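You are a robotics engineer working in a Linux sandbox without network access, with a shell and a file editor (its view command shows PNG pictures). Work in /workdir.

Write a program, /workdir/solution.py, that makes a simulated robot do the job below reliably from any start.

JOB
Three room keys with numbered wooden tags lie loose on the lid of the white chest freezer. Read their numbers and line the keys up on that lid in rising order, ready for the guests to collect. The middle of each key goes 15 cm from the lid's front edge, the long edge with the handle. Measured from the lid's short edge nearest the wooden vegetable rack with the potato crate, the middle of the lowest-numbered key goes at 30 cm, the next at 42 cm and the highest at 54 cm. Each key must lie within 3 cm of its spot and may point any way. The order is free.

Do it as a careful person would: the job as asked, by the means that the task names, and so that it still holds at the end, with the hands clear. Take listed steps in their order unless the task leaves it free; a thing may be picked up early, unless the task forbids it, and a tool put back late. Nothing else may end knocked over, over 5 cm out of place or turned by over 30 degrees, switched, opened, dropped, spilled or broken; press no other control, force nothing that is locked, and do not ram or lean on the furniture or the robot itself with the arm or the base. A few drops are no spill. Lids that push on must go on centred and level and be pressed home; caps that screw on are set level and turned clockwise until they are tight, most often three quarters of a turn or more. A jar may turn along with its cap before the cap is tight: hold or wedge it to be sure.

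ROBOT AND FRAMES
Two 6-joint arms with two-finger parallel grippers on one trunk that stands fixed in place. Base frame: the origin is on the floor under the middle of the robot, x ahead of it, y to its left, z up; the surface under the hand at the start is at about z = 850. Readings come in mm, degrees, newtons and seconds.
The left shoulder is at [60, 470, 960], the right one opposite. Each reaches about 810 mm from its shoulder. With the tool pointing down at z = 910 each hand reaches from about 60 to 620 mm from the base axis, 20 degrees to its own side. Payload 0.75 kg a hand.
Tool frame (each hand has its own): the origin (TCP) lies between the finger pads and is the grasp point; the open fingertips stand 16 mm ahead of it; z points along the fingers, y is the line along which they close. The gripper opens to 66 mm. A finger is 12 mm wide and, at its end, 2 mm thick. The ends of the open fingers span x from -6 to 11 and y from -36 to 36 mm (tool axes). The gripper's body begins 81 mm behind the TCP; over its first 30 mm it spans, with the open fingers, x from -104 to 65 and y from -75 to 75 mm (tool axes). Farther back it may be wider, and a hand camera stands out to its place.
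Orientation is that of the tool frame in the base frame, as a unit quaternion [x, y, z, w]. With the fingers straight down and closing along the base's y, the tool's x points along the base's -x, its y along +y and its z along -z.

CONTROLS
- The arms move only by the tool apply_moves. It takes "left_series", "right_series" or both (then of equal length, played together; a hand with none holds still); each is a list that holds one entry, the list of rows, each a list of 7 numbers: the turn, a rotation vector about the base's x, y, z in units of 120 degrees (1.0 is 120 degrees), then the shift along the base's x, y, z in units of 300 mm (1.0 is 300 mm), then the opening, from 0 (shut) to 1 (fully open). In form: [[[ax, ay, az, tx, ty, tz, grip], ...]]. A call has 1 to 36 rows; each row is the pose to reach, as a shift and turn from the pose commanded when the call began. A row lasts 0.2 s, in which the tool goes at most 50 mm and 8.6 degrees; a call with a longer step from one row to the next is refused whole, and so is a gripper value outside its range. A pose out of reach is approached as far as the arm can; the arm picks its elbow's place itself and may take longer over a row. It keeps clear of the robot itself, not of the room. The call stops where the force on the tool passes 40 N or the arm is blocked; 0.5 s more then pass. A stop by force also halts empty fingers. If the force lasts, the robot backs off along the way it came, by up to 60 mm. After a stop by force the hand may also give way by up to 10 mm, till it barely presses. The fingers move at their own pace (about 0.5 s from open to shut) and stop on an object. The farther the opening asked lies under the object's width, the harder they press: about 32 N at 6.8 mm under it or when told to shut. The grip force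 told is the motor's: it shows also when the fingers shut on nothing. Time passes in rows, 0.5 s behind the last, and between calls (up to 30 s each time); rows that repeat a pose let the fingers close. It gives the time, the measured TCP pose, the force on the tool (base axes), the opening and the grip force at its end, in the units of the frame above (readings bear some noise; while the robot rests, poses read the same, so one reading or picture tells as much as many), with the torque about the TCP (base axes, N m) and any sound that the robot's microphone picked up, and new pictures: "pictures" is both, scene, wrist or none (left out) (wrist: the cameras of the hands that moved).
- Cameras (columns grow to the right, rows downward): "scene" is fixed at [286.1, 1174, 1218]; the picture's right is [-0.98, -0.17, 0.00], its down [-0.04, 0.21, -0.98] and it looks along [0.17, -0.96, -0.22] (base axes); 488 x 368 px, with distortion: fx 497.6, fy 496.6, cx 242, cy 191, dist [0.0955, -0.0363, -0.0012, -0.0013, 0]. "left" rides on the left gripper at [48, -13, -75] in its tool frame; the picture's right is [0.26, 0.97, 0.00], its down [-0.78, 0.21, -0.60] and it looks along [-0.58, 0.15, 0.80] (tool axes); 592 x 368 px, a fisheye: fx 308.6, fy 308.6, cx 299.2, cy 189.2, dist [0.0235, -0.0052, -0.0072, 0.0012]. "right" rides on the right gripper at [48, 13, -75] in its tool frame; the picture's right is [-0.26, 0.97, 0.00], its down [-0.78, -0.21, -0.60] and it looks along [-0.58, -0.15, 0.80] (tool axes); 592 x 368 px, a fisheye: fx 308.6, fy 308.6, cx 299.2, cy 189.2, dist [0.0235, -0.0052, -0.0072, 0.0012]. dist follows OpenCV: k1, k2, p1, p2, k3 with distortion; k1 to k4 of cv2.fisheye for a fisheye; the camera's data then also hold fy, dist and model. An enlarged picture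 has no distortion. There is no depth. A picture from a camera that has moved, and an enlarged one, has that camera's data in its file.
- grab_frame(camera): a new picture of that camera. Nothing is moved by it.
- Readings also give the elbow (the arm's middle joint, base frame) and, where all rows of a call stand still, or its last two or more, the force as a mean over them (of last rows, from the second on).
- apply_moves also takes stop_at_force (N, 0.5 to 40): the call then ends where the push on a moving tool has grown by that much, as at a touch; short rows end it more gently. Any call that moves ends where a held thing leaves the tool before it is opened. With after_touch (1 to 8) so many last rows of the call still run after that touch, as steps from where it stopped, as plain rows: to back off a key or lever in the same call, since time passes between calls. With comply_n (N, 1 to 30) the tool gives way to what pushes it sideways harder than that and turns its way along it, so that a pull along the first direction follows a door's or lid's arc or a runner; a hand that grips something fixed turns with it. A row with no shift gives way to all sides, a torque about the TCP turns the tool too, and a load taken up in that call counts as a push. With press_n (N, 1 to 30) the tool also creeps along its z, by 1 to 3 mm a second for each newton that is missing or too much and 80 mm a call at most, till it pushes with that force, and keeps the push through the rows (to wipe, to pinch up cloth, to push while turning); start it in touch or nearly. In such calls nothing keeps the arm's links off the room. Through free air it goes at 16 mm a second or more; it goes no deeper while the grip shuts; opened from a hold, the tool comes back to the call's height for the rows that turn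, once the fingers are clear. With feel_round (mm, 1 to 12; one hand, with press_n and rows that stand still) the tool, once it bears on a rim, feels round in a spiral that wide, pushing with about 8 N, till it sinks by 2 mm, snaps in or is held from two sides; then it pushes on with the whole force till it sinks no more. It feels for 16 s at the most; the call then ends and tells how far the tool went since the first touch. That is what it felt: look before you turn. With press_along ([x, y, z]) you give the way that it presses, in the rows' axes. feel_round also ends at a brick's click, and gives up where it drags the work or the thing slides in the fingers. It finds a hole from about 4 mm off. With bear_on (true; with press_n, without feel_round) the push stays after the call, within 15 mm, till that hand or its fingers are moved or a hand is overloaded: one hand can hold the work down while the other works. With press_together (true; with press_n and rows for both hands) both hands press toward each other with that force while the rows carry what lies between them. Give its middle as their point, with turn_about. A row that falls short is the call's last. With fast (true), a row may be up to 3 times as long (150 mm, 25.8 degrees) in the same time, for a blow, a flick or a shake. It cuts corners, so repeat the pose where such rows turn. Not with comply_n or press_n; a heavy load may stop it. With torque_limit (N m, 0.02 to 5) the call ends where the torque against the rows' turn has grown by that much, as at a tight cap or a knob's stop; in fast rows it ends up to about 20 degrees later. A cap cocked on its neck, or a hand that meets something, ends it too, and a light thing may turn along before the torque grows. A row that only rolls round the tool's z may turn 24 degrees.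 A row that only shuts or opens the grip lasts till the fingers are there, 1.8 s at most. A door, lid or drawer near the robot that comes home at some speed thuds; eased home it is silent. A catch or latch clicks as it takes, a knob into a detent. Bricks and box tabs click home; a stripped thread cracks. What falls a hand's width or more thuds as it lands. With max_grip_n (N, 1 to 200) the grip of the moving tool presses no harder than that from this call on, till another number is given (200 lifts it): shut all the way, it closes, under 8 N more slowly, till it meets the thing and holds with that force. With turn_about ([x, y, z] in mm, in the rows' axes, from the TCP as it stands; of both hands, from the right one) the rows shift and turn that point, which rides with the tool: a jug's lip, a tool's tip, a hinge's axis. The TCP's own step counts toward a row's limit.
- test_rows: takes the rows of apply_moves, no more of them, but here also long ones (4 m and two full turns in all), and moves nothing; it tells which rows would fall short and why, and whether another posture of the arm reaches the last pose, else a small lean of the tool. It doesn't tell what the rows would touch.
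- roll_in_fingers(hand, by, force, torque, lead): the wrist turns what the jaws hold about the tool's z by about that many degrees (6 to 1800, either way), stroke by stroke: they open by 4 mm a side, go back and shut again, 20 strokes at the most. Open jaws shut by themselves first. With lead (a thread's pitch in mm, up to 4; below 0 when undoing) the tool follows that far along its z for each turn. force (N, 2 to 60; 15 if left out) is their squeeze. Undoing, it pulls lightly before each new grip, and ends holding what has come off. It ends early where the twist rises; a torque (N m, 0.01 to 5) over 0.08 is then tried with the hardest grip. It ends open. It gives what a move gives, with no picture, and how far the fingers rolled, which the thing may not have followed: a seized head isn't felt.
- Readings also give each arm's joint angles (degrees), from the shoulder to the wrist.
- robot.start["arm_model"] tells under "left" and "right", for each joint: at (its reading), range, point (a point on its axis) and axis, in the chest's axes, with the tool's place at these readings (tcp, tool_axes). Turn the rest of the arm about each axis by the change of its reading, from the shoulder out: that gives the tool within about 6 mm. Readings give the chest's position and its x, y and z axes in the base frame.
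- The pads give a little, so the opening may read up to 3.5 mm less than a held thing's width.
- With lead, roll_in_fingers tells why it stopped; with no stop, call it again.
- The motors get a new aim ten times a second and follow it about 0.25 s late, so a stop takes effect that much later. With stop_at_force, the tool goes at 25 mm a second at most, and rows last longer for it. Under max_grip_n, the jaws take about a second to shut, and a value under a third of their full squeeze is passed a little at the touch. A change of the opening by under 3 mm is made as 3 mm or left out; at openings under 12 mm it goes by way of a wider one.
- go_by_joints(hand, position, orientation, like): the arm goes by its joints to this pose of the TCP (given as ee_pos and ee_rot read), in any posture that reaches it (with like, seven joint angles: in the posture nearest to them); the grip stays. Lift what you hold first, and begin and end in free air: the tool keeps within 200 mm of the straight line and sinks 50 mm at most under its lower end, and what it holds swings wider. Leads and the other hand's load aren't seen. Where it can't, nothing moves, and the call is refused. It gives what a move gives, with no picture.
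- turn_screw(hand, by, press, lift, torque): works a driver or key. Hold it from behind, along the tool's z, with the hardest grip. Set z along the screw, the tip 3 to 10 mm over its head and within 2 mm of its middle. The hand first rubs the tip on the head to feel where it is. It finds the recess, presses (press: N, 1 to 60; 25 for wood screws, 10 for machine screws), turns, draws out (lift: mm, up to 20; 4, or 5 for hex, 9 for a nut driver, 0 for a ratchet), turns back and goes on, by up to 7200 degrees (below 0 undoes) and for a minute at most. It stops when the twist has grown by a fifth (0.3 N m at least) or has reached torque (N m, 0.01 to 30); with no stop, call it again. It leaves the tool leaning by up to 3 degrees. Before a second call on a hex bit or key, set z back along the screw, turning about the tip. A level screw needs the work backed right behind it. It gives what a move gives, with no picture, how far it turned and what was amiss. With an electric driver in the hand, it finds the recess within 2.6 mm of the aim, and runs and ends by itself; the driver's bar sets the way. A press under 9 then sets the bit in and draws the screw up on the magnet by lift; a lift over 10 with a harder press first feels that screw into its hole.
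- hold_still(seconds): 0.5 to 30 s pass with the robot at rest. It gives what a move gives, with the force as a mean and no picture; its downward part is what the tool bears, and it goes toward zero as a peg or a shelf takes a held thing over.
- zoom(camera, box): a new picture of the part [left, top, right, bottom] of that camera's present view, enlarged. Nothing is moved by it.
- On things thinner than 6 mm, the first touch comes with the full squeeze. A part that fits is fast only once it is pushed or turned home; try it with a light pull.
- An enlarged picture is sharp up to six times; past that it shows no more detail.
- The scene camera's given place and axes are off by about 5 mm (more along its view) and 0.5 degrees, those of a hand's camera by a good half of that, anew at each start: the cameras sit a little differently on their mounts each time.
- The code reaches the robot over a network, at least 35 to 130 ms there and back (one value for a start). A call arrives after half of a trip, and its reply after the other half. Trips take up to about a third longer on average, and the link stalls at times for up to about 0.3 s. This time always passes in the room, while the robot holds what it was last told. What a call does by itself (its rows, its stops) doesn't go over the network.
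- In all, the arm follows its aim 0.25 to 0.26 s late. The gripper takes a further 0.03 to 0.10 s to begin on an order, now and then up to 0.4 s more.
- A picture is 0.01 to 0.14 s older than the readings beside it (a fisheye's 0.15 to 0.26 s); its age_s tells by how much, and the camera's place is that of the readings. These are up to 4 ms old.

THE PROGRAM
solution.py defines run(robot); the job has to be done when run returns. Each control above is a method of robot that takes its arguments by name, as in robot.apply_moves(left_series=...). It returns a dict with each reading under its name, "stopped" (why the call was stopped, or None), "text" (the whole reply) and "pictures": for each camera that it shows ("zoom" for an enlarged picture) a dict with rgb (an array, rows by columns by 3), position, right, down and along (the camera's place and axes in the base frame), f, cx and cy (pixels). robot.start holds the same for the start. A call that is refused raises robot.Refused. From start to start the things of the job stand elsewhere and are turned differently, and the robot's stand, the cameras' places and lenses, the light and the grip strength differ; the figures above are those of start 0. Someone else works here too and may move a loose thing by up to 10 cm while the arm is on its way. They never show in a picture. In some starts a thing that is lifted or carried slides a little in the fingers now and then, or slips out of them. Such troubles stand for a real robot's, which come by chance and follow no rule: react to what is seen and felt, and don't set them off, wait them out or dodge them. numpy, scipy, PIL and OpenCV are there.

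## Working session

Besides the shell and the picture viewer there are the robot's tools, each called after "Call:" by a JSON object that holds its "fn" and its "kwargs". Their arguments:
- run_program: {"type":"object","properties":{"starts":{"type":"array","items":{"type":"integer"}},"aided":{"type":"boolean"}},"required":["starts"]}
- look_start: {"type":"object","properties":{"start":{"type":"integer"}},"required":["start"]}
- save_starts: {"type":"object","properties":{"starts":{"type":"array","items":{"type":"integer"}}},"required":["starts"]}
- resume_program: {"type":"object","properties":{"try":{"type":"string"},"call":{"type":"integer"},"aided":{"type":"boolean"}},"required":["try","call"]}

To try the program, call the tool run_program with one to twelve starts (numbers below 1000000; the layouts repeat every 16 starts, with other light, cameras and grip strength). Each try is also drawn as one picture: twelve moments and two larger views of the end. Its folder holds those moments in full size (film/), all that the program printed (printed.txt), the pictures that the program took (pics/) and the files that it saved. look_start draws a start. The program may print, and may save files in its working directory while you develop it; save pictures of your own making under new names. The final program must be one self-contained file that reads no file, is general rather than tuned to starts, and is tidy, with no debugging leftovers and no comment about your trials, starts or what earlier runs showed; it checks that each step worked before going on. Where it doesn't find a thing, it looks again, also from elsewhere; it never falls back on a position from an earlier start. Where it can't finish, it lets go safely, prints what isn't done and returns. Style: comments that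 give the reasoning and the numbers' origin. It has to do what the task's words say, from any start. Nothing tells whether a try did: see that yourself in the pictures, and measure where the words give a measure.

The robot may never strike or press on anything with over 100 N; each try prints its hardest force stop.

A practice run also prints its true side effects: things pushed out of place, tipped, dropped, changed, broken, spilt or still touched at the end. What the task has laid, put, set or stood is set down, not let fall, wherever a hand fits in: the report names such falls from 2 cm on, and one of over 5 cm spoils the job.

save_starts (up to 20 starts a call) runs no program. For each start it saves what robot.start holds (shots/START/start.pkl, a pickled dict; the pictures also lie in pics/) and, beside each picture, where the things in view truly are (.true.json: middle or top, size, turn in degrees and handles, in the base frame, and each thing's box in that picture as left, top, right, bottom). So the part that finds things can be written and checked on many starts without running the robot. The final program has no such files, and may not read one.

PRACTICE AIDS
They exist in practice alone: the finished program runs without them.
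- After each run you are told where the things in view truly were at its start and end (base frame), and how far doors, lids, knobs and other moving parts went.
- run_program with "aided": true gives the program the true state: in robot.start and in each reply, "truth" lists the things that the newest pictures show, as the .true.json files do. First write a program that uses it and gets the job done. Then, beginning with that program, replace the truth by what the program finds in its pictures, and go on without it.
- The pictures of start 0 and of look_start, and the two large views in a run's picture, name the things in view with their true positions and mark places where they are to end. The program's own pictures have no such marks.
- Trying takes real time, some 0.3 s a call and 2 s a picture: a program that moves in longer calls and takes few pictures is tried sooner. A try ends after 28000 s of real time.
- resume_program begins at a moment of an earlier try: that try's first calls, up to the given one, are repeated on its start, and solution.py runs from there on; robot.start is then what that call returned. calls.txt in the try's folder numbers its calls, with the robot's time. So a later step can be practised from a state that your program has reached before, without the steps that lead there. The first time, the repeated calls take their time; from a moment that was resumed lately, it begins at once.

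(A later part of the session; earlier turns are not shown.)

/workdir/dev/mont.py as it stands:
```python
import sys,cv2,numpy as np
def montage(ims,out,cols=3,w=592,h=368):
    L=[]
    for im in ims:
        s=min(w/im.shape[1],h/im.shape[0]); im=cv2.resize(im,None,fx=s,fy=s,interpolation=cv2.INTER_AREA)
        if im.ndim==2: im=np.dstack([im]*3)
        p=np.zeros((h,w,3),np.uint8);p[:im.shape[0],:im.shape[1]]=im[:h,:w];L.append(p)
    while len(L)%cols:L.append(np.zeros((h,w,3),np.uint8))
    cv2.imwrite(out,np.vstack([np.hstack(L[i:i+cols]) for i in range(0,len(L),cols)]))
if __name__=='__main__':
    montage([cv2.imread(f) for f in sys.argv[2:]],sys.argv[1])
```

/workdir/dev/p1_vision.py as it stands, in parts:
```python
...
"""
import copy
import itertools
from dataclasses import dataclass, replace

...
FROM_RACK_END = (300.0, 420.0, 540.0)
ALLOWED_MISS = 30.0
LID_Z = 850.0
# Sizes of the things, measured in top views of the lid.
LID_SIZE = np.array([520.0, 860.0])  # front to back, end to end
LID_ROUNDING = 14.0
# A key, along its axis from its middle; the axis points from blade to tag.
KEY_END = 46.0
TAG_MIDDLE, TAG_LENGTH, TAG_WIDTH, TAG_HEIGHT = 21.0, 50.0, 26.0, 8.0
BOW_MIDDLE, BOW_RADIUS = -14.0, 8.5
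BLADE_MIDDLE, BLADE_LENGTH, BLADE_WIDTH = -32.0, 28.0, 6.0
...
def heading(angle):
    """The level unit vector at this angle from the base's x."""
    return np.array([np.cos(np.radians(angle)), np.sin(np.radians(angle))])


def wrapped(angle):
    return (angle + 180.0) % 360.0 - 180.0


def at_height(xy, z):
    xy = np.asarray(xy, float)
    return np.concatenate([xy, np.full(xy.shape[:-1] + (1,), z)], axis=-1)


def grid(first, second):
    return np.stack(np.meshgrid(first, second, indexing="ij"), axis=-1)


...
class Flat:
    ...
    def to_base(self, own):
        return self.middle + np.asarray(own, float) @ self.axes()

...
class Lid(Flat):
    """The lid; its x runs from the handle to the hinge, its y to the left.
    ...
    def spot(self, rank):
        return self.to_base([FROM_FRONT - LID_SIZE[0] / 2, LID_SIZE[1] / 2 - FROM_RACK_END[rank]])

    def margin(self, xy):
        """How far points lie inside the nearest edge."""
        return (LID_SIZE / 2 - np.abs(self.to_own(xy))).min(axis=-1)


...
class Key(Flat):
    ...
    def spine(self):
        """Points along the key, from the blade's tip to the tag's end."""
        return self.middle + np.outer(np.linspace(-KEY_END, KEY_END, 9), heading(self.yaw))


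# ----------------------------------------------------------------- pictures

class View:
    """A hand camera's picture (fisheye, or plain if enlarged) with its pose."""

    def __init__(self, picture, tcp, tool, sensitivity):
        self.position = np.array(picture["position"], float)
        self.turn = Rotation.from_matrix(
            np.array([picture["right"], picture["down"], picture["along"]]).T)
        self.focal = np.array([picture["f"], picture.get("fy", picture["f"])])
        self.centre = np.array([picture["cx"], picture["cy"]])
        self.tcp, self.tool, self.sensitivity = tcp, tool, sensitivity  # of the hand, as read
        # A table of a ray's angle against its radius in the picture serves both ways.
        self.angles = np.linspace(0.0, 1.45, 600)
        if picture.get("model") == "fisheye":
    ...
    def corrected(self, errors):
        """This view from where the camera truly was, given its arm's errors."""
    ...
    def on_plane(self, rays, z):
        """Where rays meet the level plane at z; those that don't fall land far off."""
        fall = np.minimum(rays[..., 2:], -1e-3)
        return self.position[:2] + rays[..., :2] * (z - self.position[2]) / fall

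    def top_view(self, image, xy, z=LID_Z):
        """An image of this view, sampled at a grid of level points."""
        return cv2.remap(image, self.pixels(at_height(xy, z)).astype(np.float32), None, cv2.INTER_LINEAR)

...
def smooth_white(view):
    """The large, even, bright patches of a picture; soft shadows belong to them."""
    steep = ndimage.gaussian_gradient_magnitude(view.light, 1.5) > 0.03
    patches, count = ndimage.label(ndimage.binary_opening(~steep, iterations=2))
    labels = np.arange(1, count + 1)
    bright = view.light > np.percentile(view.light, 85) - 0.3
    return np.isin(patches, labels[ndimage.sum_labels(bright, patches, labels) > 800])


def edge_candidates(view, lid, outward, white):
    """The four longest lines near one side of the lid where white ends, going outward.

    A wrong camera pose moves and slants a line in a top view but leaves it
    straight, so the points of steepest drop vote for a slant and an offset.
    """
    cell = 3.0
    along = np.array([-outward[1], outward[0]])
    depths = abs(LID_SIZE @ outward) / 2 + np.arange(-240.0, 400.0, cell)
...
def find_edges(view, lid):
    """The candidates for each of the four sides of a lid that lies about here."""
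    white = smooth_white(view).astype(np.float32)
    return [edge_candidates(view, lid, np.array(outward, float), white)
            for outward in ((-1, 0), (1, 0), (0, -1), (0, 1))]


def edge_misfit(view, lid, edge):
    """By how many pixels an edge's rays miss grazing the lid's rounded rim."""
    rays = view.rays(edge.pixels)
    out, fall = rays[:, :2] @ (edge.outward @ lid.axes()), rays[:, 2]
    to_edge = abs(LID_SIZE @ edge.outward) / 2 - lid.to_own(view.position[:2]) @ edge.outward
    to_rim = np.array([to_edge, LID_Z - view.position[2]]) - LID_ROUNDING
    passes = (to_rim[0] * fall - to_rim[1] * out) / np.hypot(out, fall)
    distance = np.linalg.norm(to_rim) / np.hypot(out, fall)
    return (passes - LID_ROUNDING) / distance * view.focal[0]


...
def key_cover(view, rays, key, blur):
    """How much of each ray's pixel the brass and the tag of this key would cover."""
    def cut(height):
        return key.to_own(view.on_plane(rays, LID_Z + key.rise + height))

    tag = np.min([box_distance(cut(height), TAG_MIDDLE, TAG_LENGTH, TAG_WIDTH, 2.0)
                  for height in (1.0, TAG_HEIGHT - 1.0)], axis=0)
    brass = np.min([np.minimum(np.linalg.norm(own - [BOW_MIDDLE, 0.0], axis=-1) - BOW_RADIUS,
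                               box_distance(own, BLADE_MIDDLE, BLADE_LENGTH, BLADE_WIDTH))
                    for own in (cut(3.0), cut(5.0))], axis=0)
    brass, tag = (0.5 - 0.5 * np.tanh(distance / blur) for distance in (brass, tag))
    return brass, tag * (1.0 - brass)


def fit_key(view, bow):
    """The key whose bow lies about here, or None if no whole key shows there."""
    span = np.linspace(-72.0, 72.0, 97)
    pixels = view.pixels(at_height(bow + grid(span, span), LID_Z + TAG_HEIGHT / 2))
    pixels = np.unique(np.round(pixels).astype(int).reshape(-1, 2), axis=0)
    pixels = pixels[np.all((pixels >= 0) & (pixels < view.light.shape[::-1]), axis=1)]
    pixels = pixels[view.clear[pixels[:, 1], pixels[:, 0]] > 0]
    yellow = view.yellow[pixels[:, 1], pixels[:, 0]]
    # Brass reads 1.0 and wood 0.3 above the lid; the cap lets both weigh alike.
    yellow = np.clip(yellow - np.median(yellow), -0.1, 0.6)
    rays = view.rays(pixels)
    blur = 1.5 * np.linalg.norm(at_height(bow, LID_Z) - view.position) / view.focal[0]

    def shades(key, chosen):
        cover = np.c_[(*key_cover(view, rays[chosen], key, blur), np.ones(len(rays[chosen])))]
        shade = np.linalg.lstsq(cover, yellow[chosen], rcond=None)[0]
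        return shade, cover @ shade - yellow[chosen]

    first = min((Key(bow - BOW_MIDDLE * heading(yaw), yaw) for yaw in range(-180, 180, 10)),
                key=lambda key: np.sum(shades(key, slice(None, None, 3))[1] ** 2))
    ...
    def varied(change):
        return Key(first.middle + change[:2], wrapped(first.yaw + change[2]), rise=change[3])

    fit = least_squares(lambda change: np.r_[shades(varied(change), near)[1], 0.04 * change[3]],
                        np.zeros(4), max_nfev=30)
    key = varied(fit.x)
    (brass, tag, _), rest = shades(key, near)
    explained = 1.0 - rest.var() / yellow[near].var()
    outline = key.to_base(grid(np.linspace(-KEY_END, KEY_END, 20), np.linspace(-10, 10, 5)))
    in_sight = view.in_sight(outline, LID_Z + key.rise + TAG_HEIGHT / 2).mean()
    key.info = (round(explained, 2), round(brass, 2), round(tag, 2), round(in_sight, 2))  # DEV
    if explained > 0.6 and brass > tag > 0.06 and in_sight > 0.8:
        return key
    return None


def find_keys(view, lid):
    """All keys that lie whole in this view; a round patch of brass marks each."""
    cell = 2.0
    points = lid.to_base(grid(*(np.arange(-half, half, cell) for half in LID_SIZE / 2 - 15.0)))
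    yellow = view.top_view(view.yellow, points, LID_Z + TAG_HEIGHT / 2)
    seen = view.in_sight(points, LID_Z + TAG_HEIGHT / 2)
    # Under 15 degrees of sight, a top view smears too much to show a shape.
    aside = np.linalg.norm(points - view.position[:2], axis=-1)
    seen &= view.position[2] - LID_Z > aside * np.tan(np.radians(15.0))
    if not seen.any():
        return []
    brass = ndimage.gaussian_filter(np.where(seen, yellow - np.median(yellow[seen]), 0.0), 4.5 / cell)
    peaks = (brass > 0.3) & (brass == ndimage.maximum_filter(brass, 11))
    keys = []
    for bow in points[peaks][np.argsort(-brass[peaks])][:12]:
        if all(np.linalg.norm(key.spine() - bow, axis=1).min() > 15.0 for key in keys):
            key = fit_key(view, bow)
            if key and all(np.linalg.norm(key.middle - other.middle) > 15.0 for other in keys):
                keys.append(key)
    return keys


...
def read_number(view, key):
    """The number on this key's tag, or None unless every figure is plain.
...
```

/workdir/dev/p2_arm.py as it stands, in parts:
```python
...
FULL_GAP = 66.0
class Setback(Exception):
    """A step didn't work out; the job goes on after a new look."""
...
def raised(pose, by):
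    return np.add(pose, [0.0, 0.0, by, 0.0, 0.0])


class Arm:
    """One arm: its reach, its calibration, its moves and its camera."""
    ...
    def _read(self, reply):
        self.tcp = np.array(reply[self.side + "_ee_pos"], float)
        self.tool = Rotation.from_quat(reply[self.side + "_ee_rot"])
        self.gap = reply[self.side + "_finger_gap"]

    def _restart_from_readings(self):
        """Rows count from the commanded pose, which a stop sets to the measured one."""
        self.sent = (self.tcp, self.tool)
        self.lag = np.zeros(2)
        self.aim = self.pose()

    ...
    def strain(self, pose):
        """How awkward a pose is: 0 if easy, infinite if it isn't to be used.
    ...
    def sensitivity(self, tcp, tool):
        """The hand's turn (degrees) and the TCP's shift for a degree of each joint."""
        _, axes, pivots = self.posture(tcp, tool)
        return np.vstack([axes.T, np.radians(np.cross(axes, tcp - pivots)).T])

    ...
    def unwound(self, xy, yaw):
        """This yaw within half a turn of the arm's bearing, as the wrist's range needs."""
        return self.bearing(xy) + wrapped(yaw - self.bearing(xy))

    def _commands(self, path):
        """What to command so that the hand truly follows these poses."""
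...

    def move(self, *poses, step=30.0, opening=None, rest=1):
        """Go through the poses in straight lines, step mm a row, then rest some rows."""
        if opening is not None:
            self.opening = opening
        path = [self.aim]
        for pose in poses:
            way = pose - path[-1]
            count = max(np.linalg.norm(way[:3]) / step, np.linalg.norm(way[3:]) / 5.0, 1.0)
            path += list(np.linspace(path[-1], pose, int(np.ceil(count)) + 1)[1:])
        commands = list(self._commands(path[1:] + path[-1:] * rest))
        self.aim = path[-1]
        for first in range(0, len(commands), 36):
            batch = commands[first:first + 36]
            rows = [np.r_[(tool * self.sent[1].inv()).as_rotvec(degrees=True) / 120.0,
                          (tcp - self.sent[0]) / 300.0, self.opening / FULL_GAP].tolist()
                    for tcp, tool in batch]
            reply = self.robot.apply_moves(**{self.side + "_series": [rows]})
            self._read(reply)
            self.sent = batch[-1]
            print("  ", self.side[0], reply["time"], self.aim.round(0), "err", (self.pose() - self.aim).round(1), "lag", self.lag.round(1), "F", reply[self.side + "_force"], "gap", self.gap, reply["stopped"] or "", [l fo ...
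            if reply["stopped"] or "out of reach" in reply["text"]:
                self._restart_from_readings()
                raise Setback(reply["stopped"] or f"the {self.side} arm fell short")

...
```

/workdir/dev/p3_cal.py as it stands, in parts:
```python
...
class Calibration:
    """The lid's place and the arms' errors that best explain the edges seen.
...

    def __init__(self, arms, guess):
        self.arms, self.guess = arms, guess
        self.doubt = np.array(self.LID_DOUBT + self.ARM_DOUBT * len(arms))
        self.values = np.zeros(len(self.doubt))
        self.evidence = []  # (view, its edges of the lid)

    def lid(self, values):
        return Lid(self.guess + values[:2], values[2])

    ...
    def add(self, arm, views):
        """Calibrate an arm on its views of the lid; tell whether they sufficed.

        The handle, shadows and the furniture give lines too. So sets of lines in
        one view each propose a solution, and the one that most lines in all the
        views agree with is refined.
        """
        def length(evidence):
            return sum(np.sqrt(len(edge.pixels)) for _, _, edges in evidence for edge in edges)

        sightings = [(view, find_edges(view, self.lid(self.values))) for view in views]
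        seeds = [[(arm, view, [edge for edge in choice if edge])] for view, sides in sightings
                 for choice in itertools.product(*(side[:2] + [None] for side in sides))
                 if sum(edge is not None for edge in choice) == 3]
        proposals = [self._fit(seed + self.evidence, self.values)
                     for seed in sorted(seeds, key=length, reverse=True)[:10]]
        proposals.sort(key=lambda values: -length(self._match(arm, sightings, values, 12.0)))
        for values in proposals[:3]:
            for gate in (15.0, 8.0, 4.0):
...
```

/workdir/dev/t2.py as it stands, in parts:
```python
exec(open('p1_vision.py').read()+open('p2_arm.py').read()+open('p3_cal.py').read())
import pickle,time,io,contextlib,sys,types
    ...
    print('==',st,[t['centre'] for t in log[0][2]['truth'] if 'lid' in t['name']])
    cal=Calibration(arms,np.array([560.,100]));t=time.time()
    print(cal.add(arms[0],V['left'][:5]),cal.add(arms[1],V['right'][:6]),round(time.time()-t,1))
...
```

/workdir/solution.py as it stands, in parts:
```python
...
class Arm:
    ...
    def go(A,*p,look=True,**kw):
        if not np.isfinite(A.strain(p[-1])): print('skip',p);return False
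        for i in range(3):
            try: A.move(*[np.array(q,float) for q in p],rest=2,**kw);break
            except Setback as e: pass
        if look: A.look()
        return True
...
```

```bash
cd /workdir/dev && python - <<'EOF'
import re
s=open('p1_vision.py').read()
s=s.replace("LID_SIZE = np.array([520.0, 860.0])","LID_SIZE = np.array([524.0, 850.0])").replace("LID_ROUNDING = 14.0","LID_ROUNDING = 12.0")
s=s.replace('''        return self.middle + np.outer(np.linspace(-KEY_END, KEY_END, 9), heading(self.yaw))
''','''        return self.middle + np.outer(np.linspace(-KEY_END, KEY_END, 9), heading(self.yaw))

    def outline(self, margin):
        """A grid of points that covers the key and this margin round it."""
        return self.to_base(grid(np.linspace(-1, 1, 20) * (KEY_END + margin),
                                 np.linspace(-1, 1, 5) * (TAG_WIDTH / 2 + margin)))


def distance(first, second):
    return np.linalg.norm(np.subtract(first, second), axis=-1)


def clearance(points, keys):
    """The least distance of some points from the spines of some keys."""
    points = np.reshape(points, (-1, 1, 2))
    return min((distance(points, key.spine()).min() for key in keys), default=np.inf)
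''')
s=s.replace('''def edge_candidates(view, lid, outward, white):''','''def rough_lid(views):
    """Where a lid that stands square before the robot best covers the white in these views."""
    cell = 10.0
    points = grid(np.arange(0.0, 1200.0, cell), np.arange(-900.0, 900.0, cell))
    votes = sum((2.0 * view.top_view(smooth_white(view), points) - 1.0) * view.in_sight(points)
                for view in views)
    # The wall may pass for white too, so a rim that isn't white counts as well.
    inside, with_rim = (ndimage.uniform_filter(np.sign(votes), size, mode="constant") * size.prod()
                        for size in ((LID_SIZE / cell + rim).astype(int) for rim in (0, 16)))
    return Lid(points.reshape(-1, 2)[np.argmax(2 * inside - with_rim)], 0.0)


def edge_candidates(view, lid, outward, white):''')
s=s.replace("labels[ndimage.sum_labels(bright, patches, labels) > 800])","labels[ndimage.sum_labels(bright, patches, labels) > 800]).astype(np.float32)")
s=s.replace("white = smooth_white(view).astype(np.float32)","white = smooth_white(view)")
s=s.replace('''    distance = np.linalg.norm(to_rim) / np.hypot(out, fall)
    return (passes - LID_ROUNDING) / distance * view.focal[0]''','''    ray_length = np.linalg.norm(to_rim) / np.hypot(out, fall)
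    return (passes - LID_ROUNDING) / ray_length * view.focal[0]''')
s=s.replace("(0.5 - 0.5 * np.tanh(distance / blur) for distance in (brass, tag))","(0.5 - 0.5 * np.tanh(outside / blur) for outside in (brass, tag))")
s=s.replace("    blur = 1.5 * np.linalg.norm(at_height(bow, LID_Z) - view.position) / view.focal[0]","    blur = max(0.7, 1.5 * distance(at_height(bow, LID_Z), view.position) / view.focal[0])")
s=s.replace('''    outline = key.to_base(grid(np.linspace(-KEY_END, KEY_END, 20), np.linspace(-10, 10, 5)))
    in_sight = view.in_sight(outline, LID_Z + key.rise + TAG_HEIGHT / 2).mean()''','''    in_sight = view.in_sight(key.outline(-2.0), LID_Z + key.rise + TAG_HEIGHT / 2).mean()''')
s=s.replace('''        if all(np.linalg.norm(key.spine() - bow, axis=1).min() > 15.0 for key in keys):
            key = fit_key(view, bow)
            if key and all(np.linalg.norm(key.middle - other.middle) > 15.0 for other in keys):
                keys.append(key)''','''        key = fit_key(view, bow) if clearance(bow, keys) > 15.0 else None
        if (key and lid.margin(key.middle) > 20.0
                and all(distance(key.middle, other.middle) > 15.0 for other in keys)):
            keys.append(key)''')
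s=s.replace("    aside = np.linalg.norm(points - view.position[:2], axis=-1)\n    seen &= view.position[2] - LID_Z > aside * np.tan(np.radians(15.0))","    seen &= view.position[2] - LID_Z > distance(points, view.position[:2]) * np.tan(np.radians(15.0))")
s=s.replace('''    pixels = pixels[view.clear[pixels[:, 1], pixels[:, 0]] > 0]
''','''    pixels = pixels[view.clear[pixels[:, 1], pixels[:, 0]] > 0]
    if len(pixels) < 300:
        return None
''')
open('p1_vision.py','w').write(s)

s=open('p2_arm.py').read()
a=s.index("    def move(self");
s=s[:a]+'''    def _short_steps(self, commands):
        """These commands, with more between them where a row would pass its 50 mm or 8.6 degrees."""
        last_tcp, last_tool = self.sent
        for tcp, tool in commands:
            turn = (tool * last_tool.inv()).as_rotvec(degrees=True)
            count = 1 + int(max(distance(tcp, last_tcp) / 48.0, np.linalg.norm(turn) / 8.0))
            for share in np.arange(1, count + 1) / count:
                yield (last_tcp + share * (tcp - last_tcp),
                       Rotation.from_rotvec(share * turn, degrees=True) * last_tool)
            last_tcp, last_tool = tcp, tool

    def move(self, *poses, step=30.0, opening=None, rest=1):
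        """Go through the poses in straight lines, step mm a row, then rest some rows."""
        if opening is not None:
            self.opening = opening
        path = [self.aim]
        for pose in poses:
            way = pose - path[-1]
            count = max(np.linalg.norm(way[:3]) / step, np.linalg.norm(way[3:]) / 5.0, 1.0)
            path += list(np.linspace(path[-1], pose, int(np.ceil(count)) + 1)[1:])
        commands = list(self._short_steps(self._commands(path[1:] + path[-1:] * rest)))
        self.aim = path[-1]
        # Thirty rows keep a call's turn under half a circle, where a rotation vector is unique.
        for first in range(0, len(commands), 30):
            self._send(commands[first:first + 30])

    def _send(self, commands):
        rows = [np.r_[(tool * self.sent[1].inv()).as_rotvec(degrees=True) / 120.0,
                      (tcp - self.sent[0]) / 300.0, self.opening / FULL_GAP].tolist()
                for tcp, tool in commands]
        try:
            reply = self.robot.apply_moves(**{self.side + "_series": [rows]})
        except self.robot.Refused as refusal:
            self.aim = self.pose()
            raise Setback(f"a move was refused: {refusal}") from refusal
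        self._read(reply)
        self.sent = commands[-1]
        print("  ", self.side[0], reply["time"], self.aim.round(0), "err", (self.pose() - self.aim).round(1), "z", self.pose()[2].round(1), "lag", self.lag.round(1), "F", reply[self.side + "_force"], "gap", self.gap, reply["stopped"] or "", [l for l in reply["text"].split("\\n") if "reach" in l or "sound" in l or "short" in l] or "")  # DEV
        if reply["stopped"] or "out of reach" in reply["text"]:
            self._restart_from_readings()
            raise Setback(reply["stopped"] or f"the {self.side} arm fell short")

    def touch_down(self, pose):
        """Lower the hand till the lid stops it, which is due about at this pose.

        Friction hides a light touch in the force reading, but not in the height:
        the hand stops following. The arm is so soft (under 2 N a mm) that the two
        steps which show this press with about 10 N at most.
        """
        self.move(raised(pose, 11.0), step=8.0)
        heights = [self.tcp[2]]
        for over in np.arange(8.0, -23.0, -3.0):
            self.move(raised(pose, over), rest=0)
            heights.append(self.tcp[2])
            if over < 0.0 and heights[-3] - heights[-1] < 2.0:
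                return
        raise Setback("the fingers didn't meet the lid")

    def look(self):
        """A picture from the hand, with the pose as read."""
        return self._view(self.robot.grab_frame(camera=self.side), self.side)

    def zoom(self, box):
        return self._view(self.robot.zoom(camera=self.side, box=box), "zoom")

    def _view(self, reply, name):
        return View(reply["pictures"][name], self.tcp, self.tool, self.sensitivity(self.tcp, self.tool))
'''
open('p2_arm.py','w').write(s)

s=open('p3_cal.py').read()
s=s.replace('''    def __init__(self, arms, guess):
        self.arms, self.guess = arms, guess
''','''    def __init__(self, arms):
        self.arms = arms
        self.rough = None  # the lid's middle, before its edges are traced
''').replace("Lid(self.guess + values[:2]","Lid(self.rough + values[:2]").replace("# (view, its edges of the lid)","# (arm, view, its edges of the lid)")
s=s.replace('''        sightings = [(view, find''','''        if not self.evidence:
            self.rough = rough_lid(views).middle
            print("  rough", self.rough)  # DEV
        sightings = [(view, find''')
open('p3_cal.py','w').write(s)
EOF
cat > p4_job.py <<'EOF'


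# ----------------------------------------------------------------- the plan

@dataclass(frozen=True)
class Hold:
    """A part by which a key can be pinched."""
    along: float  # from the key's middle
    width: float
    askew: int  # by how many degrees the fingers may stand askew to it
    cost: float


# The tag is taken near the key's heavy end. The blade serves where the tag is out of reach.
HOLDS = (Hold(15.0, TAG_WIDTH, 30, 0.0), Hold(BLADE_MIDDLE - 2.0, BLADE_WIDTH, 50, 20.0))
# Leaning the fingers adds reach. Past 50 degrees the hand's camera would touch the lid.
TILTS = range(10, 51, 5)
PLAY = 13.0  # between an open finger and the key, about twice the error of the aim
KEY_SPACING = 48.0  # between two keys' spines: the tags' width and room for a finger


@dataclass
class Transfer:
    """One way to take a key to another place; the lower its cost, the surer it is."""
    cost: float
    arm: Arm
    hold: Hold
    key: Key
    pick: np.ndarray
    laid: Key
    place: np.ndarray


def cheapest(transfers):
    return min((transfer for transfer in transfers if transfer and np.isfinite(transfer.cost)),
               key=lambda transfer: transfer.cost, default=None)


def touch_height(tilt):
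    """The TCP's z when the fingertips' lower corner (tool x 7, z 16) is on the lid."""
    return LID_Z + heading(tilt) @ [16.0, 7.0]


def pinch_pose(arm, key, hold, turn, tilt):
    """The pose in which the fingertips stand on the lid on both sides of a key's hold."""
    yaw = arm.unwound(key.middle, key.yaw + turn)
    # The part of a leaning finger that is as low as the key lies ahead of the TCP.
    ahead = 9.0 * np.sin(np.radians(tilt))
    return np.r_[key.to_base([hold.along, 0.0]) - ahead * heading(yaw), touch_height(tilt), yaw, tilt]


def pinch_cost(arm, pose, hold, others):
    """The arm's strain in a pinch, and more if a finger comes near another key."""
    tips = pose[:2] + np.outer([-1, 1], heading(pose[3] + 90.0)) * (hold.width / 2 + PLAY)
    return arm.strain(pose) + max(0.0, TAG_WIDTH / 2 + PLAY - clearance(tips, others))


def plan_transfer(arms, key, target, others, missed=()):
    """The surest way to lay a key's middle on the target, or None if there is none.

    The hand keeps its tilt, so that the key stays level, but may turn. Pinches
    like those that missed before are shunned.
    """
    def pick_cost(arm, pose, hold, askew):
        return (pinch_cost(arm, pose, hold, others) + (askew / 14.0) ** 2
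                + 3.0 * sum(np.abs(pose - miss).max() < 8.0 for miss in missed))

    ends = [Key(target, yaw, key.number) for yaw in range(-180, 180, 15)]
    ends = [laid for laid in ends if clearance(laid.spine(), others) > KEY_SPACING]
    transfers = []
    for arm, hold, flip, tilt in itertools.product(arms, HOLDS, (0, 180), TILTS):
        picks = {askew: pinch_pose(arm, key, hold, flip + askew, tilt)
                 for askew in range(-hold.askew, hold.askew + 1, 10)}
        cost, askew = min((pick_cost(arm, pose, hold, askew), askew) for askew, pose in picks.items())
        cost, pick = cost + hold.cost + (tilt / 22.0) ** 2, picks[askew]
        if any(transfer.cost < cost for transfer in transfers) or np.isinf(cost):
            continue
        for laid in ends:
            place = pinch_pose(arm, laid, hold, flip, tilt)
            # Keys that lie across the row leave the most room for their neighbours.
            total = cost + pinch_cost(arm, place, hold, others) + abs(wrapped(2 * laid.yaw)) / 60.0
            if np.isfinite(total) and np.isfinite(arm.strain((pick + place) / 2)):
                transfers.append(Transfer(total, arm, hold, key, pick, laid, place))
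    return cheapest(transfers)


def plan_detour(arms, lid, key, spots, others, missed):
    """The way to a free place from which a key can go on to its spot, or None.

    That clears another key's spot, or passes the key to the other arm.
    """
    due = [Key(spots[other.number], lid.yaw) for other in others]
    places = lid.to_base(grid([-170.0, -90.0, -10.0, 50.0], np.arange(-320.0, 321.0, 80.0)))
    places = [place for place in places.reshape(-1, 2) if clearance(place, due) > KEY_END + KEY_SPACING]
    places.sort(key=lambda place: distance(place, key.middle) + distance(place, spots[key.number]))
    for place in places:
        first = plan_transfer(arms, key, place, others, missed)
        onward = first and plan_transfer(arms, first.laid, spots[key.number], [])
        if onward and onward.cost < 12.0:  # well within reach, so a small error can't undo it
            return first
    return None


def plan_next(arms, lid, keys, spots, astray, missed):
    """The next transfer for the keys that are astray: straight to a spot if one can go."""
    def others(key):
        return [other for other in keys if other is not key]

    direct = [plan_transfer(arms, key, spots[key.number], others(key), missed) for key in astray]
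    for transfer in filter(None, direct):
        # A key that slipped on the way could land on another, so free ways go first.
        way = np.linspace(transfer.key.spine(), transfer.laid.spine(), 20)
        transfer.cost += 20.0 * (clearance(way, others(transfer.key)) < TAG_WIDTH)
    if cheapest(direct):
        return cheapest(direct)
    stuck = [key for key in astray
             if any(clearance(spots[other.number], [key]) < KEY_END + KEY_SPACING for other in others(key))
             or not plan_transfer(arms, key, spots[key.number], [])]
    return cheapest(plan_detour(arms, lid, key, spots, others(key), missed) for key in stuck)


# ------------------------------------------------------------------ the job

# Poses high over the lid's front half, well short of the rack and the lockers.
# Between them the camera sees all of the lid past the fingers, and the hand
# turns far enough for the calibration to tell the joints' errors apart.
LOOKOUTS = {
    "left": [(430, 250, 1100, -15, 0), (440, 400, 1150, -70, 0), (480, 400, 1150, -90, 0),
             (440, 200, 1070, 30, 0), (420, 250, 1120, 75, 0)],
    "right": [(420, -150, 1060, 0, 0), (440, -200, 1070, 60, 0), (440, -200, 1070, 90, 0),
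              (400, -200, 1110, 120, 0), (400, -100, 1040, -75, 0)],
}
# Where a hand waits, out of the other's way and view.
RESTS = {"left": (380, 400, 1130, 0, 0), "right": (280, -300, 1090, 10, 0)}
# Added to the lookouts when a look has to be repeated from elsewhere.
ELSEWHERE = np.array([(0, 0, 0, 0, 0), (-30, -20, -30, 15, 5), (-15, 20, -50, -15, 10)])

TRAVEL_Z = LID_Z + 110.0
# Enough to pass over another key, and so little that a key that slips barely falls.
CARRY_LIFT = 20.0
# Half of the allowed miss is left for the error of the measuring.
CLOSE_ENOUGH = ALLOWED_MISS / 2
ROUNDS = 14


class Job:
    """The state of the job, and its steps."""

    def __init__(self, robot):
        self.arms = [Arm(robot, side) for side in LOOKOUTS]
        self.busy = list(self.arms)  # the arms that aren't at their rests
        self.calibration = Calibration(self.arms)
        self.calibrated = []
        self.lid = None
        self.numbers = set()  # of the three keys, as last read
        self.missed = []  # pinch poses that didn't get their key

    def use(self, arm):
        """Give the room over the lid to this arm; with None, both go to rest."""
        for other in self.busy:
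            if other is not arm:
                self.travel(other, RESTS[other.side])
        self.busy = [arm] if arm else []

    @staticmethod
    def travel(arm, pose):
        """Take an empty hand to a pose, high over the keys, and let it settle for a picture."""
        way = [raised(end, TRAVEL_Z - end[2]) for end in (arm.aim, pose) if end[2] < TRAVEL_Z]
        arm.move(*way, np.array(pose, float), opening=FULL_GAP, rest=2)

    def calibrate(self):
        """Find the lid, and the errors of each arm that isn't calibrated yet."""
        for shift, arm in itertools.product(ELSEWHERE, self.arms):
            if arm in self.calibrated:
                continue
            self.use(arm)
            views = []
            for pose in LOOKOUTS[arm.side]:
                self.travel(arm, pose + shift)
                views.append(arm.look())
            if self.calibration.add(arm, views):
                self.calibrated.append(arm)
                self.lid = self.calibration.lid(self.calibration.values)
        if not self.calibrated:
            raise Setback("the lid wasn't found")

    @staticmethod
    def examine(arm, view, key):
        """A key of this view as an enlarged picture shows it, with its number; None if it is no key."""
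        pixels = view.pixels(at_height(key.outline(14.0), LID_Z + key.rise)).reshape(-1, 2)
        size = np.array(view.light.shape[::-1])
        side = min(np.ptp(pixels, axis=0).max(), size.min())
        corner = np.clip((pixels.min(axis=0) + pixels.max(axis=0) - side) / 2, 0, size - side)
        enlarged = arm.zoom([int(edge) for edge in (*corner, *(corner + side))]).corrected(arm.errors)
        bow = at_height(key.to_base([BOW_MIDDLE, 0.0]), LID_Z + key.rise + TAG_HEIGHT / 2)
        wide = key  # DEV
        key = fit_key(enlarged, view.on_plane(bow - view.position, LID_Z + TAG_HEIGHT / 2))
        if key:
            key.number = read_number(enlarged, key)
        print("  examine", wide, wide.info, "->", key, key and key.info)  # DEV
        return key

    def survey(self):
        """Find and read the three keys, looking from one place after another."""
        keys = []
        for shift, arm in itertools.product(ELSEWHERE, self.calibrated):
            self.use(arm)
            for pose in LOOKOUTS[arm.side]:
                self.travel(arm, pose + shift)
                view = arm.look().corrected(arm.errors)
                numbers = [key.number for key in keys]
                plain = [key for key in keys if key.number is not None and numbers.count(key.number) == 1]
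                for found in find_keys(view, self.lid):
                    key = clearance(found.middle, plain) > 20.0 and self.examine(arm, view, found)
                    if key:
                        keys = [other for other in keys if clearance(key.middle, [other]) > 20.0] + [key]
                numbers = {key.number for key in keys} - {None}
                if len(numbers) == len(FROM_RACK_END):
                    self.numbers = numbers
                    return [key for key in keys if key.number is not None]
        raise Setback("the three keys weren't all found and read")

    def spots(self):
        return {number: self.lid.spot(rank) for rank, number in enumerate(sorted(self.numbers))}

    def astray(self, keys, allowed):
        return [key for key in keys if distance(key.middle, self.spots()[key.number]) > allowed]

    def close_in(self, transfer, others):
        """Hover by the key and plan anew from a close look, till the plan holds.

        The key may have been moved meanwhile. Also, what is left of the arm's
        error is the same for the camera and the fingers here, so it cancels.
        """
        arm, number = transfer.arm, transfer.key.number
        for _ in range(3):
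            # Standing back, the more so the more it leans, the hand has the key in plain view.
            hover = raised(transfer.pick, 40.0)
            hover[:2] -= (10.0 + 1.1 * hover[4]) * heading(hover[3])
            self.travel(arm, hover)
            view = arm.look().corrected(arm.errors)
            key = min(find_keys(view, self.lid), default=None,
                      key=lambda found: distance(found.middle, transfer.key.middle))
            key = key and self.examine(arm, view, key)
            if key and key.number is None and distance(key.middle, transfer.key.middle) < 20.0:
                key.number = number
            if not key or key.number != number:
                raise Setback(f"key {number} is no longer where it was seen")
            before = transfer
            transfer = plan_transfer([arm], key, transfer.laid.middle, others, self.missed)
            if not transfer:
                self.missed.append(before.pick)
                raise Setback(f"key {number} lies out of the {arm.side} arm's reach")
            if np.abs(transfer.pick - before.pick).max() < 16.0:
                break
        return transfer

    def carry_out(self, transfer, others):
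        """Take a key to its place, and return it as it should lie now."""
        def check_grip(trouble):
            # The pads give by up to 3.5 mm; a key held askew reads wider.
            if not -4.5 < arm.gap - hold.width < 14.0:
                raise Setback(f"key {transfer.key.number} {trouble}")

        arm = transfer.arm
        self.use(arm)
        transfer = self.close_in(transfer, others)
        hold, pick, place = transfer.hold, transfer.pick, transfer.place
        print("> key", transfer.key.number, arm.side, "hold", hold.along, "cost", round(transfer.cost, 1), "askew", round(wrapped(pick[3] - transfer.key.yaw)), pick.round(0), place.round(0))  # DEV
        self.missed.append(pick)
        arm.move(raised(pick, 30.0), step=15.0, opening=hold.width + 2 * PLAY, rest=0)
        arm.touch_down(pick)
        arm.move(opening=0.0, rest=2)
        check_grip("wasn't caught")
        arm.move(raised(pick, CARRY_LIFT), step=8.0, rest=0)
        check_grip("slipped as it was lifted")
        self.missed.pop()
        arm.move(raised(place, CARRY_LIFT), step=18.0)
        check_grip("slipped on the way")
        arm.touch_down(place)
        check_grip("slipped as it was lowered")
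        self.release(arm)
        return transfer.laid

    @staticmethod
    def release(arm):
        """Open the fingers by a little, so as not to push a neighbour, and lift them clear."""
        arm.move(opening=min(FULL_GAP, arm.gap + 2 * PLAY), rest=2)
        arm.move(raised(arm.aim, 45.0), step=10.0, rest=0)

    def let_go(self):
        """After a setback, set down whatever is held and free the fingers."""
        for arm in self.busy:
            if arm.opening == 0.0:
                if arm.gap > 1.5:
                    below = arm.aim.copy()
                    below[2] = touch_height(below[4])
                    with contextlib.suppress(Setback):
                        arm.touch_down(below)
                self.release(arm)

    def line_up(self, keys):
        """Move the surveyed keys until each should be on its spot."""
        for _ in range(2 * len(keys)):  # each key needs a detour at most once
            astray = self.astray(keys, CLOSE_ENOUGH)
            if not astray:
                return
            transfer = plan_next(self.calibrated, self.lid, keys, self.spots(), astray, self.missed)
            if not transfer:
                raise Setback("no arm can take the remaining keys to their spots")
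            others = [key for key in keys if key is not transfer.key]
            keys = others + [self.carry_out(transfer, others)]


def run(robot):
    job = Job(robot)
    undone = None
    for attempt in range(ROUNDS):
        try:
            job.let_go()
            if not job.lid:
                job.calibrate()
            keys = job.survey()
            print("> survey", [(k.number, k.middle.round(0).tolist(), round(k.yaw), round(distance(k.middle, job.spots()[k.number]))) for k in keys], "lid", job.lid.middle.round(0))  # DEV
            astray = job.astray(keys, CLOSE_ENOUGH)
            undone = astray and f"keys {sorted(key.number for key in astray)} are off their spots"
            if not undone or attempt == ROUNDS - 1:
                break
            job.line_up(keys)
        except Setback as setback:
            undone = str(setback)
            print(f"Looking again: {setback}.")
    for _ in range(3):
        with contextlib.suppress(Setback):
            job.let_go()
            job.use(None)
            break
    print(f"Not done: {undone}." if undone else f"Keys {sorted(job.numbers)} lie on their spots.")
EOF
sed -i 's/^import copy$/import contextlib\nimport copy/; s/from dataclasses import dataclass, replace/from dataclasses import dataclass/' p1_vision.py
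cat > rec.py <<'EOF'


import builtins
_trace = []
def print(*a):
    line = " ".join(str(x) for x in a); _trace.append(line)
    if not line.startswith("  "): builtins.print(line)
_run = run
def run(robot):
    import pickle, time
    np.set_printoptions(suppress=True, linewidth=200, legacy='1.25', precision=1)
    log = [("start", {}, robot.start)]
    class Rec:
        def __getattr__(self, name):
            a = getattr(robot, name)
            if name in ("start", "Refused"): return a
            def call(**kw):
                o = a(**kw); log.append((name, kw, o)); return o
            return call
    t = time.process_time()
    try: _run(Rec())
    finally:
        pickle.dump(log, open("log.pkl", "wb")); print("cpu", round(time.process_time() - t), "calls", len(log))
        open("trace.txt", "w").write("\n".join(_trace) + "\n")
EOF
cat > build.sh <<'EOF'
#!/bin/sh
cd /workdir/dev
if [ "$1" = final ]; then cat p1_vision.py p2_arm.py p3_cal.py p4_job.py | grep -v '# DEV$' > ../solution.py
else cat p1_vision.py p2_arm.py p3_cal.py p4_job.py $1 rec.py > ../solution.py; fi
python -m py_compile ../solution.py && wc -l ../solution.py
EOF
chmod +x build.sh; ./build.sh; sed -i 's/Calibration(arms,np.array(\[560.,100\]))/Calibration(arms)/' t2.py; python t2.py | grep -v "^[lr] \[ *[0-9]*\. *-\?[0-9]*\. 1[01]"; df -h /workdir | tail -1; du -sh ../runs/006_start0
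```

```text
1051 ../solution.py
== 10 [[578.0, 150.0, 822.0]]
  rough [580.  10.]
  cal left [3, 4, 2, 3, 3] 1.7 Lid(middle=array([575.5, 151.5]), yaw=-0.1508594794504999) [-2.3  0.2 -0.2  5.9  0.6  2.1 -0.3  0.1  0.  -1.2 -1.3 -0. ]
  cal right [4, 4, 3, 2, 2, 2] 1.7 Lid(middle=array([577.8, 154.2]), yaw=0.11409608830668369) [-0.   0.2 -0.5  1.2  0.2  0.9  0.2  0.   0.  -0.1 -0.6 -0.5]
True True 3.6
l [613. 190. 902.] four [-7. -1.] -0 r3 0.90
l [452.  89. 904.] 
r [572. -74. 905.] seven [-6.  6.] -0 r3 0.91
== 3 [[578.0, 200.0, 822.0]]
  rough [600. 240.]
  cal left [2, 3, 2, 3, 2] 1.4 Lid(middle=array([581.2, 198.8]), yaw=0.3439659933986311) [ 1.1  0.2 -0.4 -2.8  1.  -5.  -0.   0.1 -0.1  0.2  1.7 -0.8]
  cal right [3, 3, 3, 2, 2, 2] 1.3 Lid(middle=array([580. , 200.4]), yaw=-0.08669235818052086) [-0.   0.5 -1.1 -0.3  1.4  1.   0.1 -0.2  0.  -0.4  0.2 -0.9]
True True 3.3
l [532. 378. 904.] four [-2.  3.] 0 r-0 0.91
l [535. 107. 902.] two [-1.  4.] -0 r-2 0.90
r [422. -23. 908.] seven [-2. -0.] -1 r1 0.93
== 15 [[628.0, 100.0, 822.0]]
  rough [600.  80.]
  cal left [4, 4, 3, 3, 3] 0.6 Lid(middle=array([636.6,  98.8]), yaw=0.36538998075818496) [-0.5 -0.1 -0.3  1.3 -0.9  0.1 -0.1  0.   0.   1.2 -0.4 -0.7]
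  cal right [4, 4, 3, 3, 2, 2] 1.3 Lid(middle=array([631.8,  96.8]), yaw=-0.42795564884505327) [-1.9  0.4 -1.2  3.4  2.3  1.5  0.1  0.3  0.   2.7 -0.4 -1.8]
True True 4.7
l [642. 211. 902.] four [ 2. -3.] -2 r4 0.90
l [590. 116. 902.] two [ 2. -3.] -0 r3 0.88 | four [-0. -5.] -0 r4 0.90
r [ 583. -177.  905.] seven [ 1. -5.] -1 r1 0.92
== 4 [[578.0, 150.0, 822.0]]
  rough [550. 140.]
  cal left [3, 4, 2, 3, 3] 1.2 Lid(middle=array([583.5, 149.7]), yaw=-0.2997654189094565) [-0.6  0.2  0.1  1.6 -1.3 -1.2 -0.  -0.1  0.  -2.3 -0.2  1. ]
  cal right [4, 4, 3, 2, 2, 2] 1.2 Lid(middle=array([584.6, 153.4]), yaw=-0.205775701338645) [-0.7  0.5 -1.2  1.4  0.7  3.1  0.2  0.1  0.   2.3  1.  -1.4]
True True 3.8
l [622. 172. 902.] four [-3.  3.] -1 r-0 0.88
l [520. 157. 905.] two [5. 4.] -0 r1 0.91 | four [2. 4.] -1 r2 0.90
r [ 612. -120.  905.] seven [ 1. -3.] -0 r2 0.88
== 7 [[578.0, 150.0, 822.0]]
  rough [570. 140.]
  cal left [3, 4, 2, 3, 3] 1.2 Lid(middle=array([589.8, 147.8]), yaw=-0.17424477962476087) [-0.6  0.  -0.2  1.5 -2.5  1.6  0.1  0.2  0.  -2.4  0.6  0.8]
  cal right [4, 4, 3, 2, 2, 2] 1.4 Lid(middle=array([587.4, 148.4]), yaw=-0.7500328781786483) [-1.6  0.1 -1.1  3.1  1.2  5.   0.1 -0.1  0.1  2.1 -2.  -2.5]
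True True 4.0
l [574. 161. 901.] four [ 2. -1.] -0 r2 0.88
l [425. 178. 906.] two [9. 3.] -1 r0 0.87 | four [3. 1.] -2 r3 0.90
r [ 582. -129.  907.] seven [ 5. -2.] -2 r2 0.91
== 0 [[578.0, 150.0, 822.0]]
  rough [590. 240.]
  cal left [3, 3, 2, 3, 2] 1.4 Lid(middle=array([585.4, 149.3]), yaw=0.3998224166140631) [ 1.5 -0.1 -0.1 -4.  -1.   0.3 -0.  -0.1 -0.  -2.8  1.9  0.1]
  cal right [3, 4, 3, 2, 2, 2] 1.5 Lid(middle=array([582.4, 149.6]), yaw=-0.4167816435593126) [-2.2  0.3 -1.   4.7  1.4 -2.3  0.3  0.   0.  -0.3 -1.  -1.4]
True True 3.6
l [624. 271. 904.] four [ 1. -0.] 0 r3 0.91
l [548. 120. 903.] two [3. 1.] 0 r2 0.91
r [ 542. -148.  907.] 
/dev/vda        252G  1.7G   80G   3% /
19M	../runs/006_start0
```

Call:
{"fn": "run_program", "kwargs": {"starts": [0]}}

```text
start 0: the program ran to its end; ended at 156 s after 101 calls; force stops 0; side effects: none; picture: runs/007_start0/film.png
truly, at the start (base frame, mm): key of room two middle [577.0, 111.0, 854.0], turned 75.0 degrees; berry freezer lid middle [578.0, 150.0, 822.0], turned to -0.0 degrees (shut 0.0, open 80.0); key of room four middle [658.0, 282.0, 854.0], turned 110.0 degrees; key of room seven middle [567.0, -145.0, 854.0], turned 100.0 degrees
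truly, at the end (base frame, mm): key of room two middle [457.0, 277.0, 854.0], turned -91.0 degrees; berry freezer lid middle [578.0, 150.0, 822.0], turned to -0.0 degrees (shut 0.0, open 80.0); key of room four middle [471.0, 158.0, 854.0], turned 88.0 degrees; key of room seven middle [470.0, 35.0, 854.0], turned 121.0 degrees; food locker door four middle [602.0, -550.0, 1026.0], turned to 0.0 degrees (shut 0.0, open 100.0)
truly, parts that move: berry freezer lid turns from 0 (shut) to 80 (open) degrees: -0 at the start, -0 to -0 on the way, -0 at the end; food locker door four turns from 0 (shut) to 100 (open) degrees: 0 at the start, 0 to 0 on the way, 0 at the end; food locker door seven turns from 0 (shut) to 100 (open) degrees: 0 at the start, 0 to 0 on the way, 0 at the end
> survey [(4, [657.0, 280.0], 20, 225), (2, [578.0, 111.0], -15, 196), (7, [568.0, -144.0], 6, 204)] lid [582. 149.]
> key 2 left hold 15.0 cost 1.9 askew 0 [588. 109. 867. -15.  30.] [ 460.  275.  867. -180.   30.]
> key 4 left hold 15.0 cost 2.4 askew -10 [668. 286. 867.  10.  30.] [480. 155. 867.   0.  30.]
> key 7 right hold 15.0 cost 3.8 askew 0 [ 575. -143.  867.    9.   35.] [477.  40. 867.  30.  35.]
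> survey [(2, [461.0, 276.0], 179, 10), (4, [474.0, 157.0], -2, 5), (7, [472.0, 35.0], 29, 4)] lid [582. 149.]
Keys [2, 4, 7] lie on their spots.
cpu 9 calls 102
```

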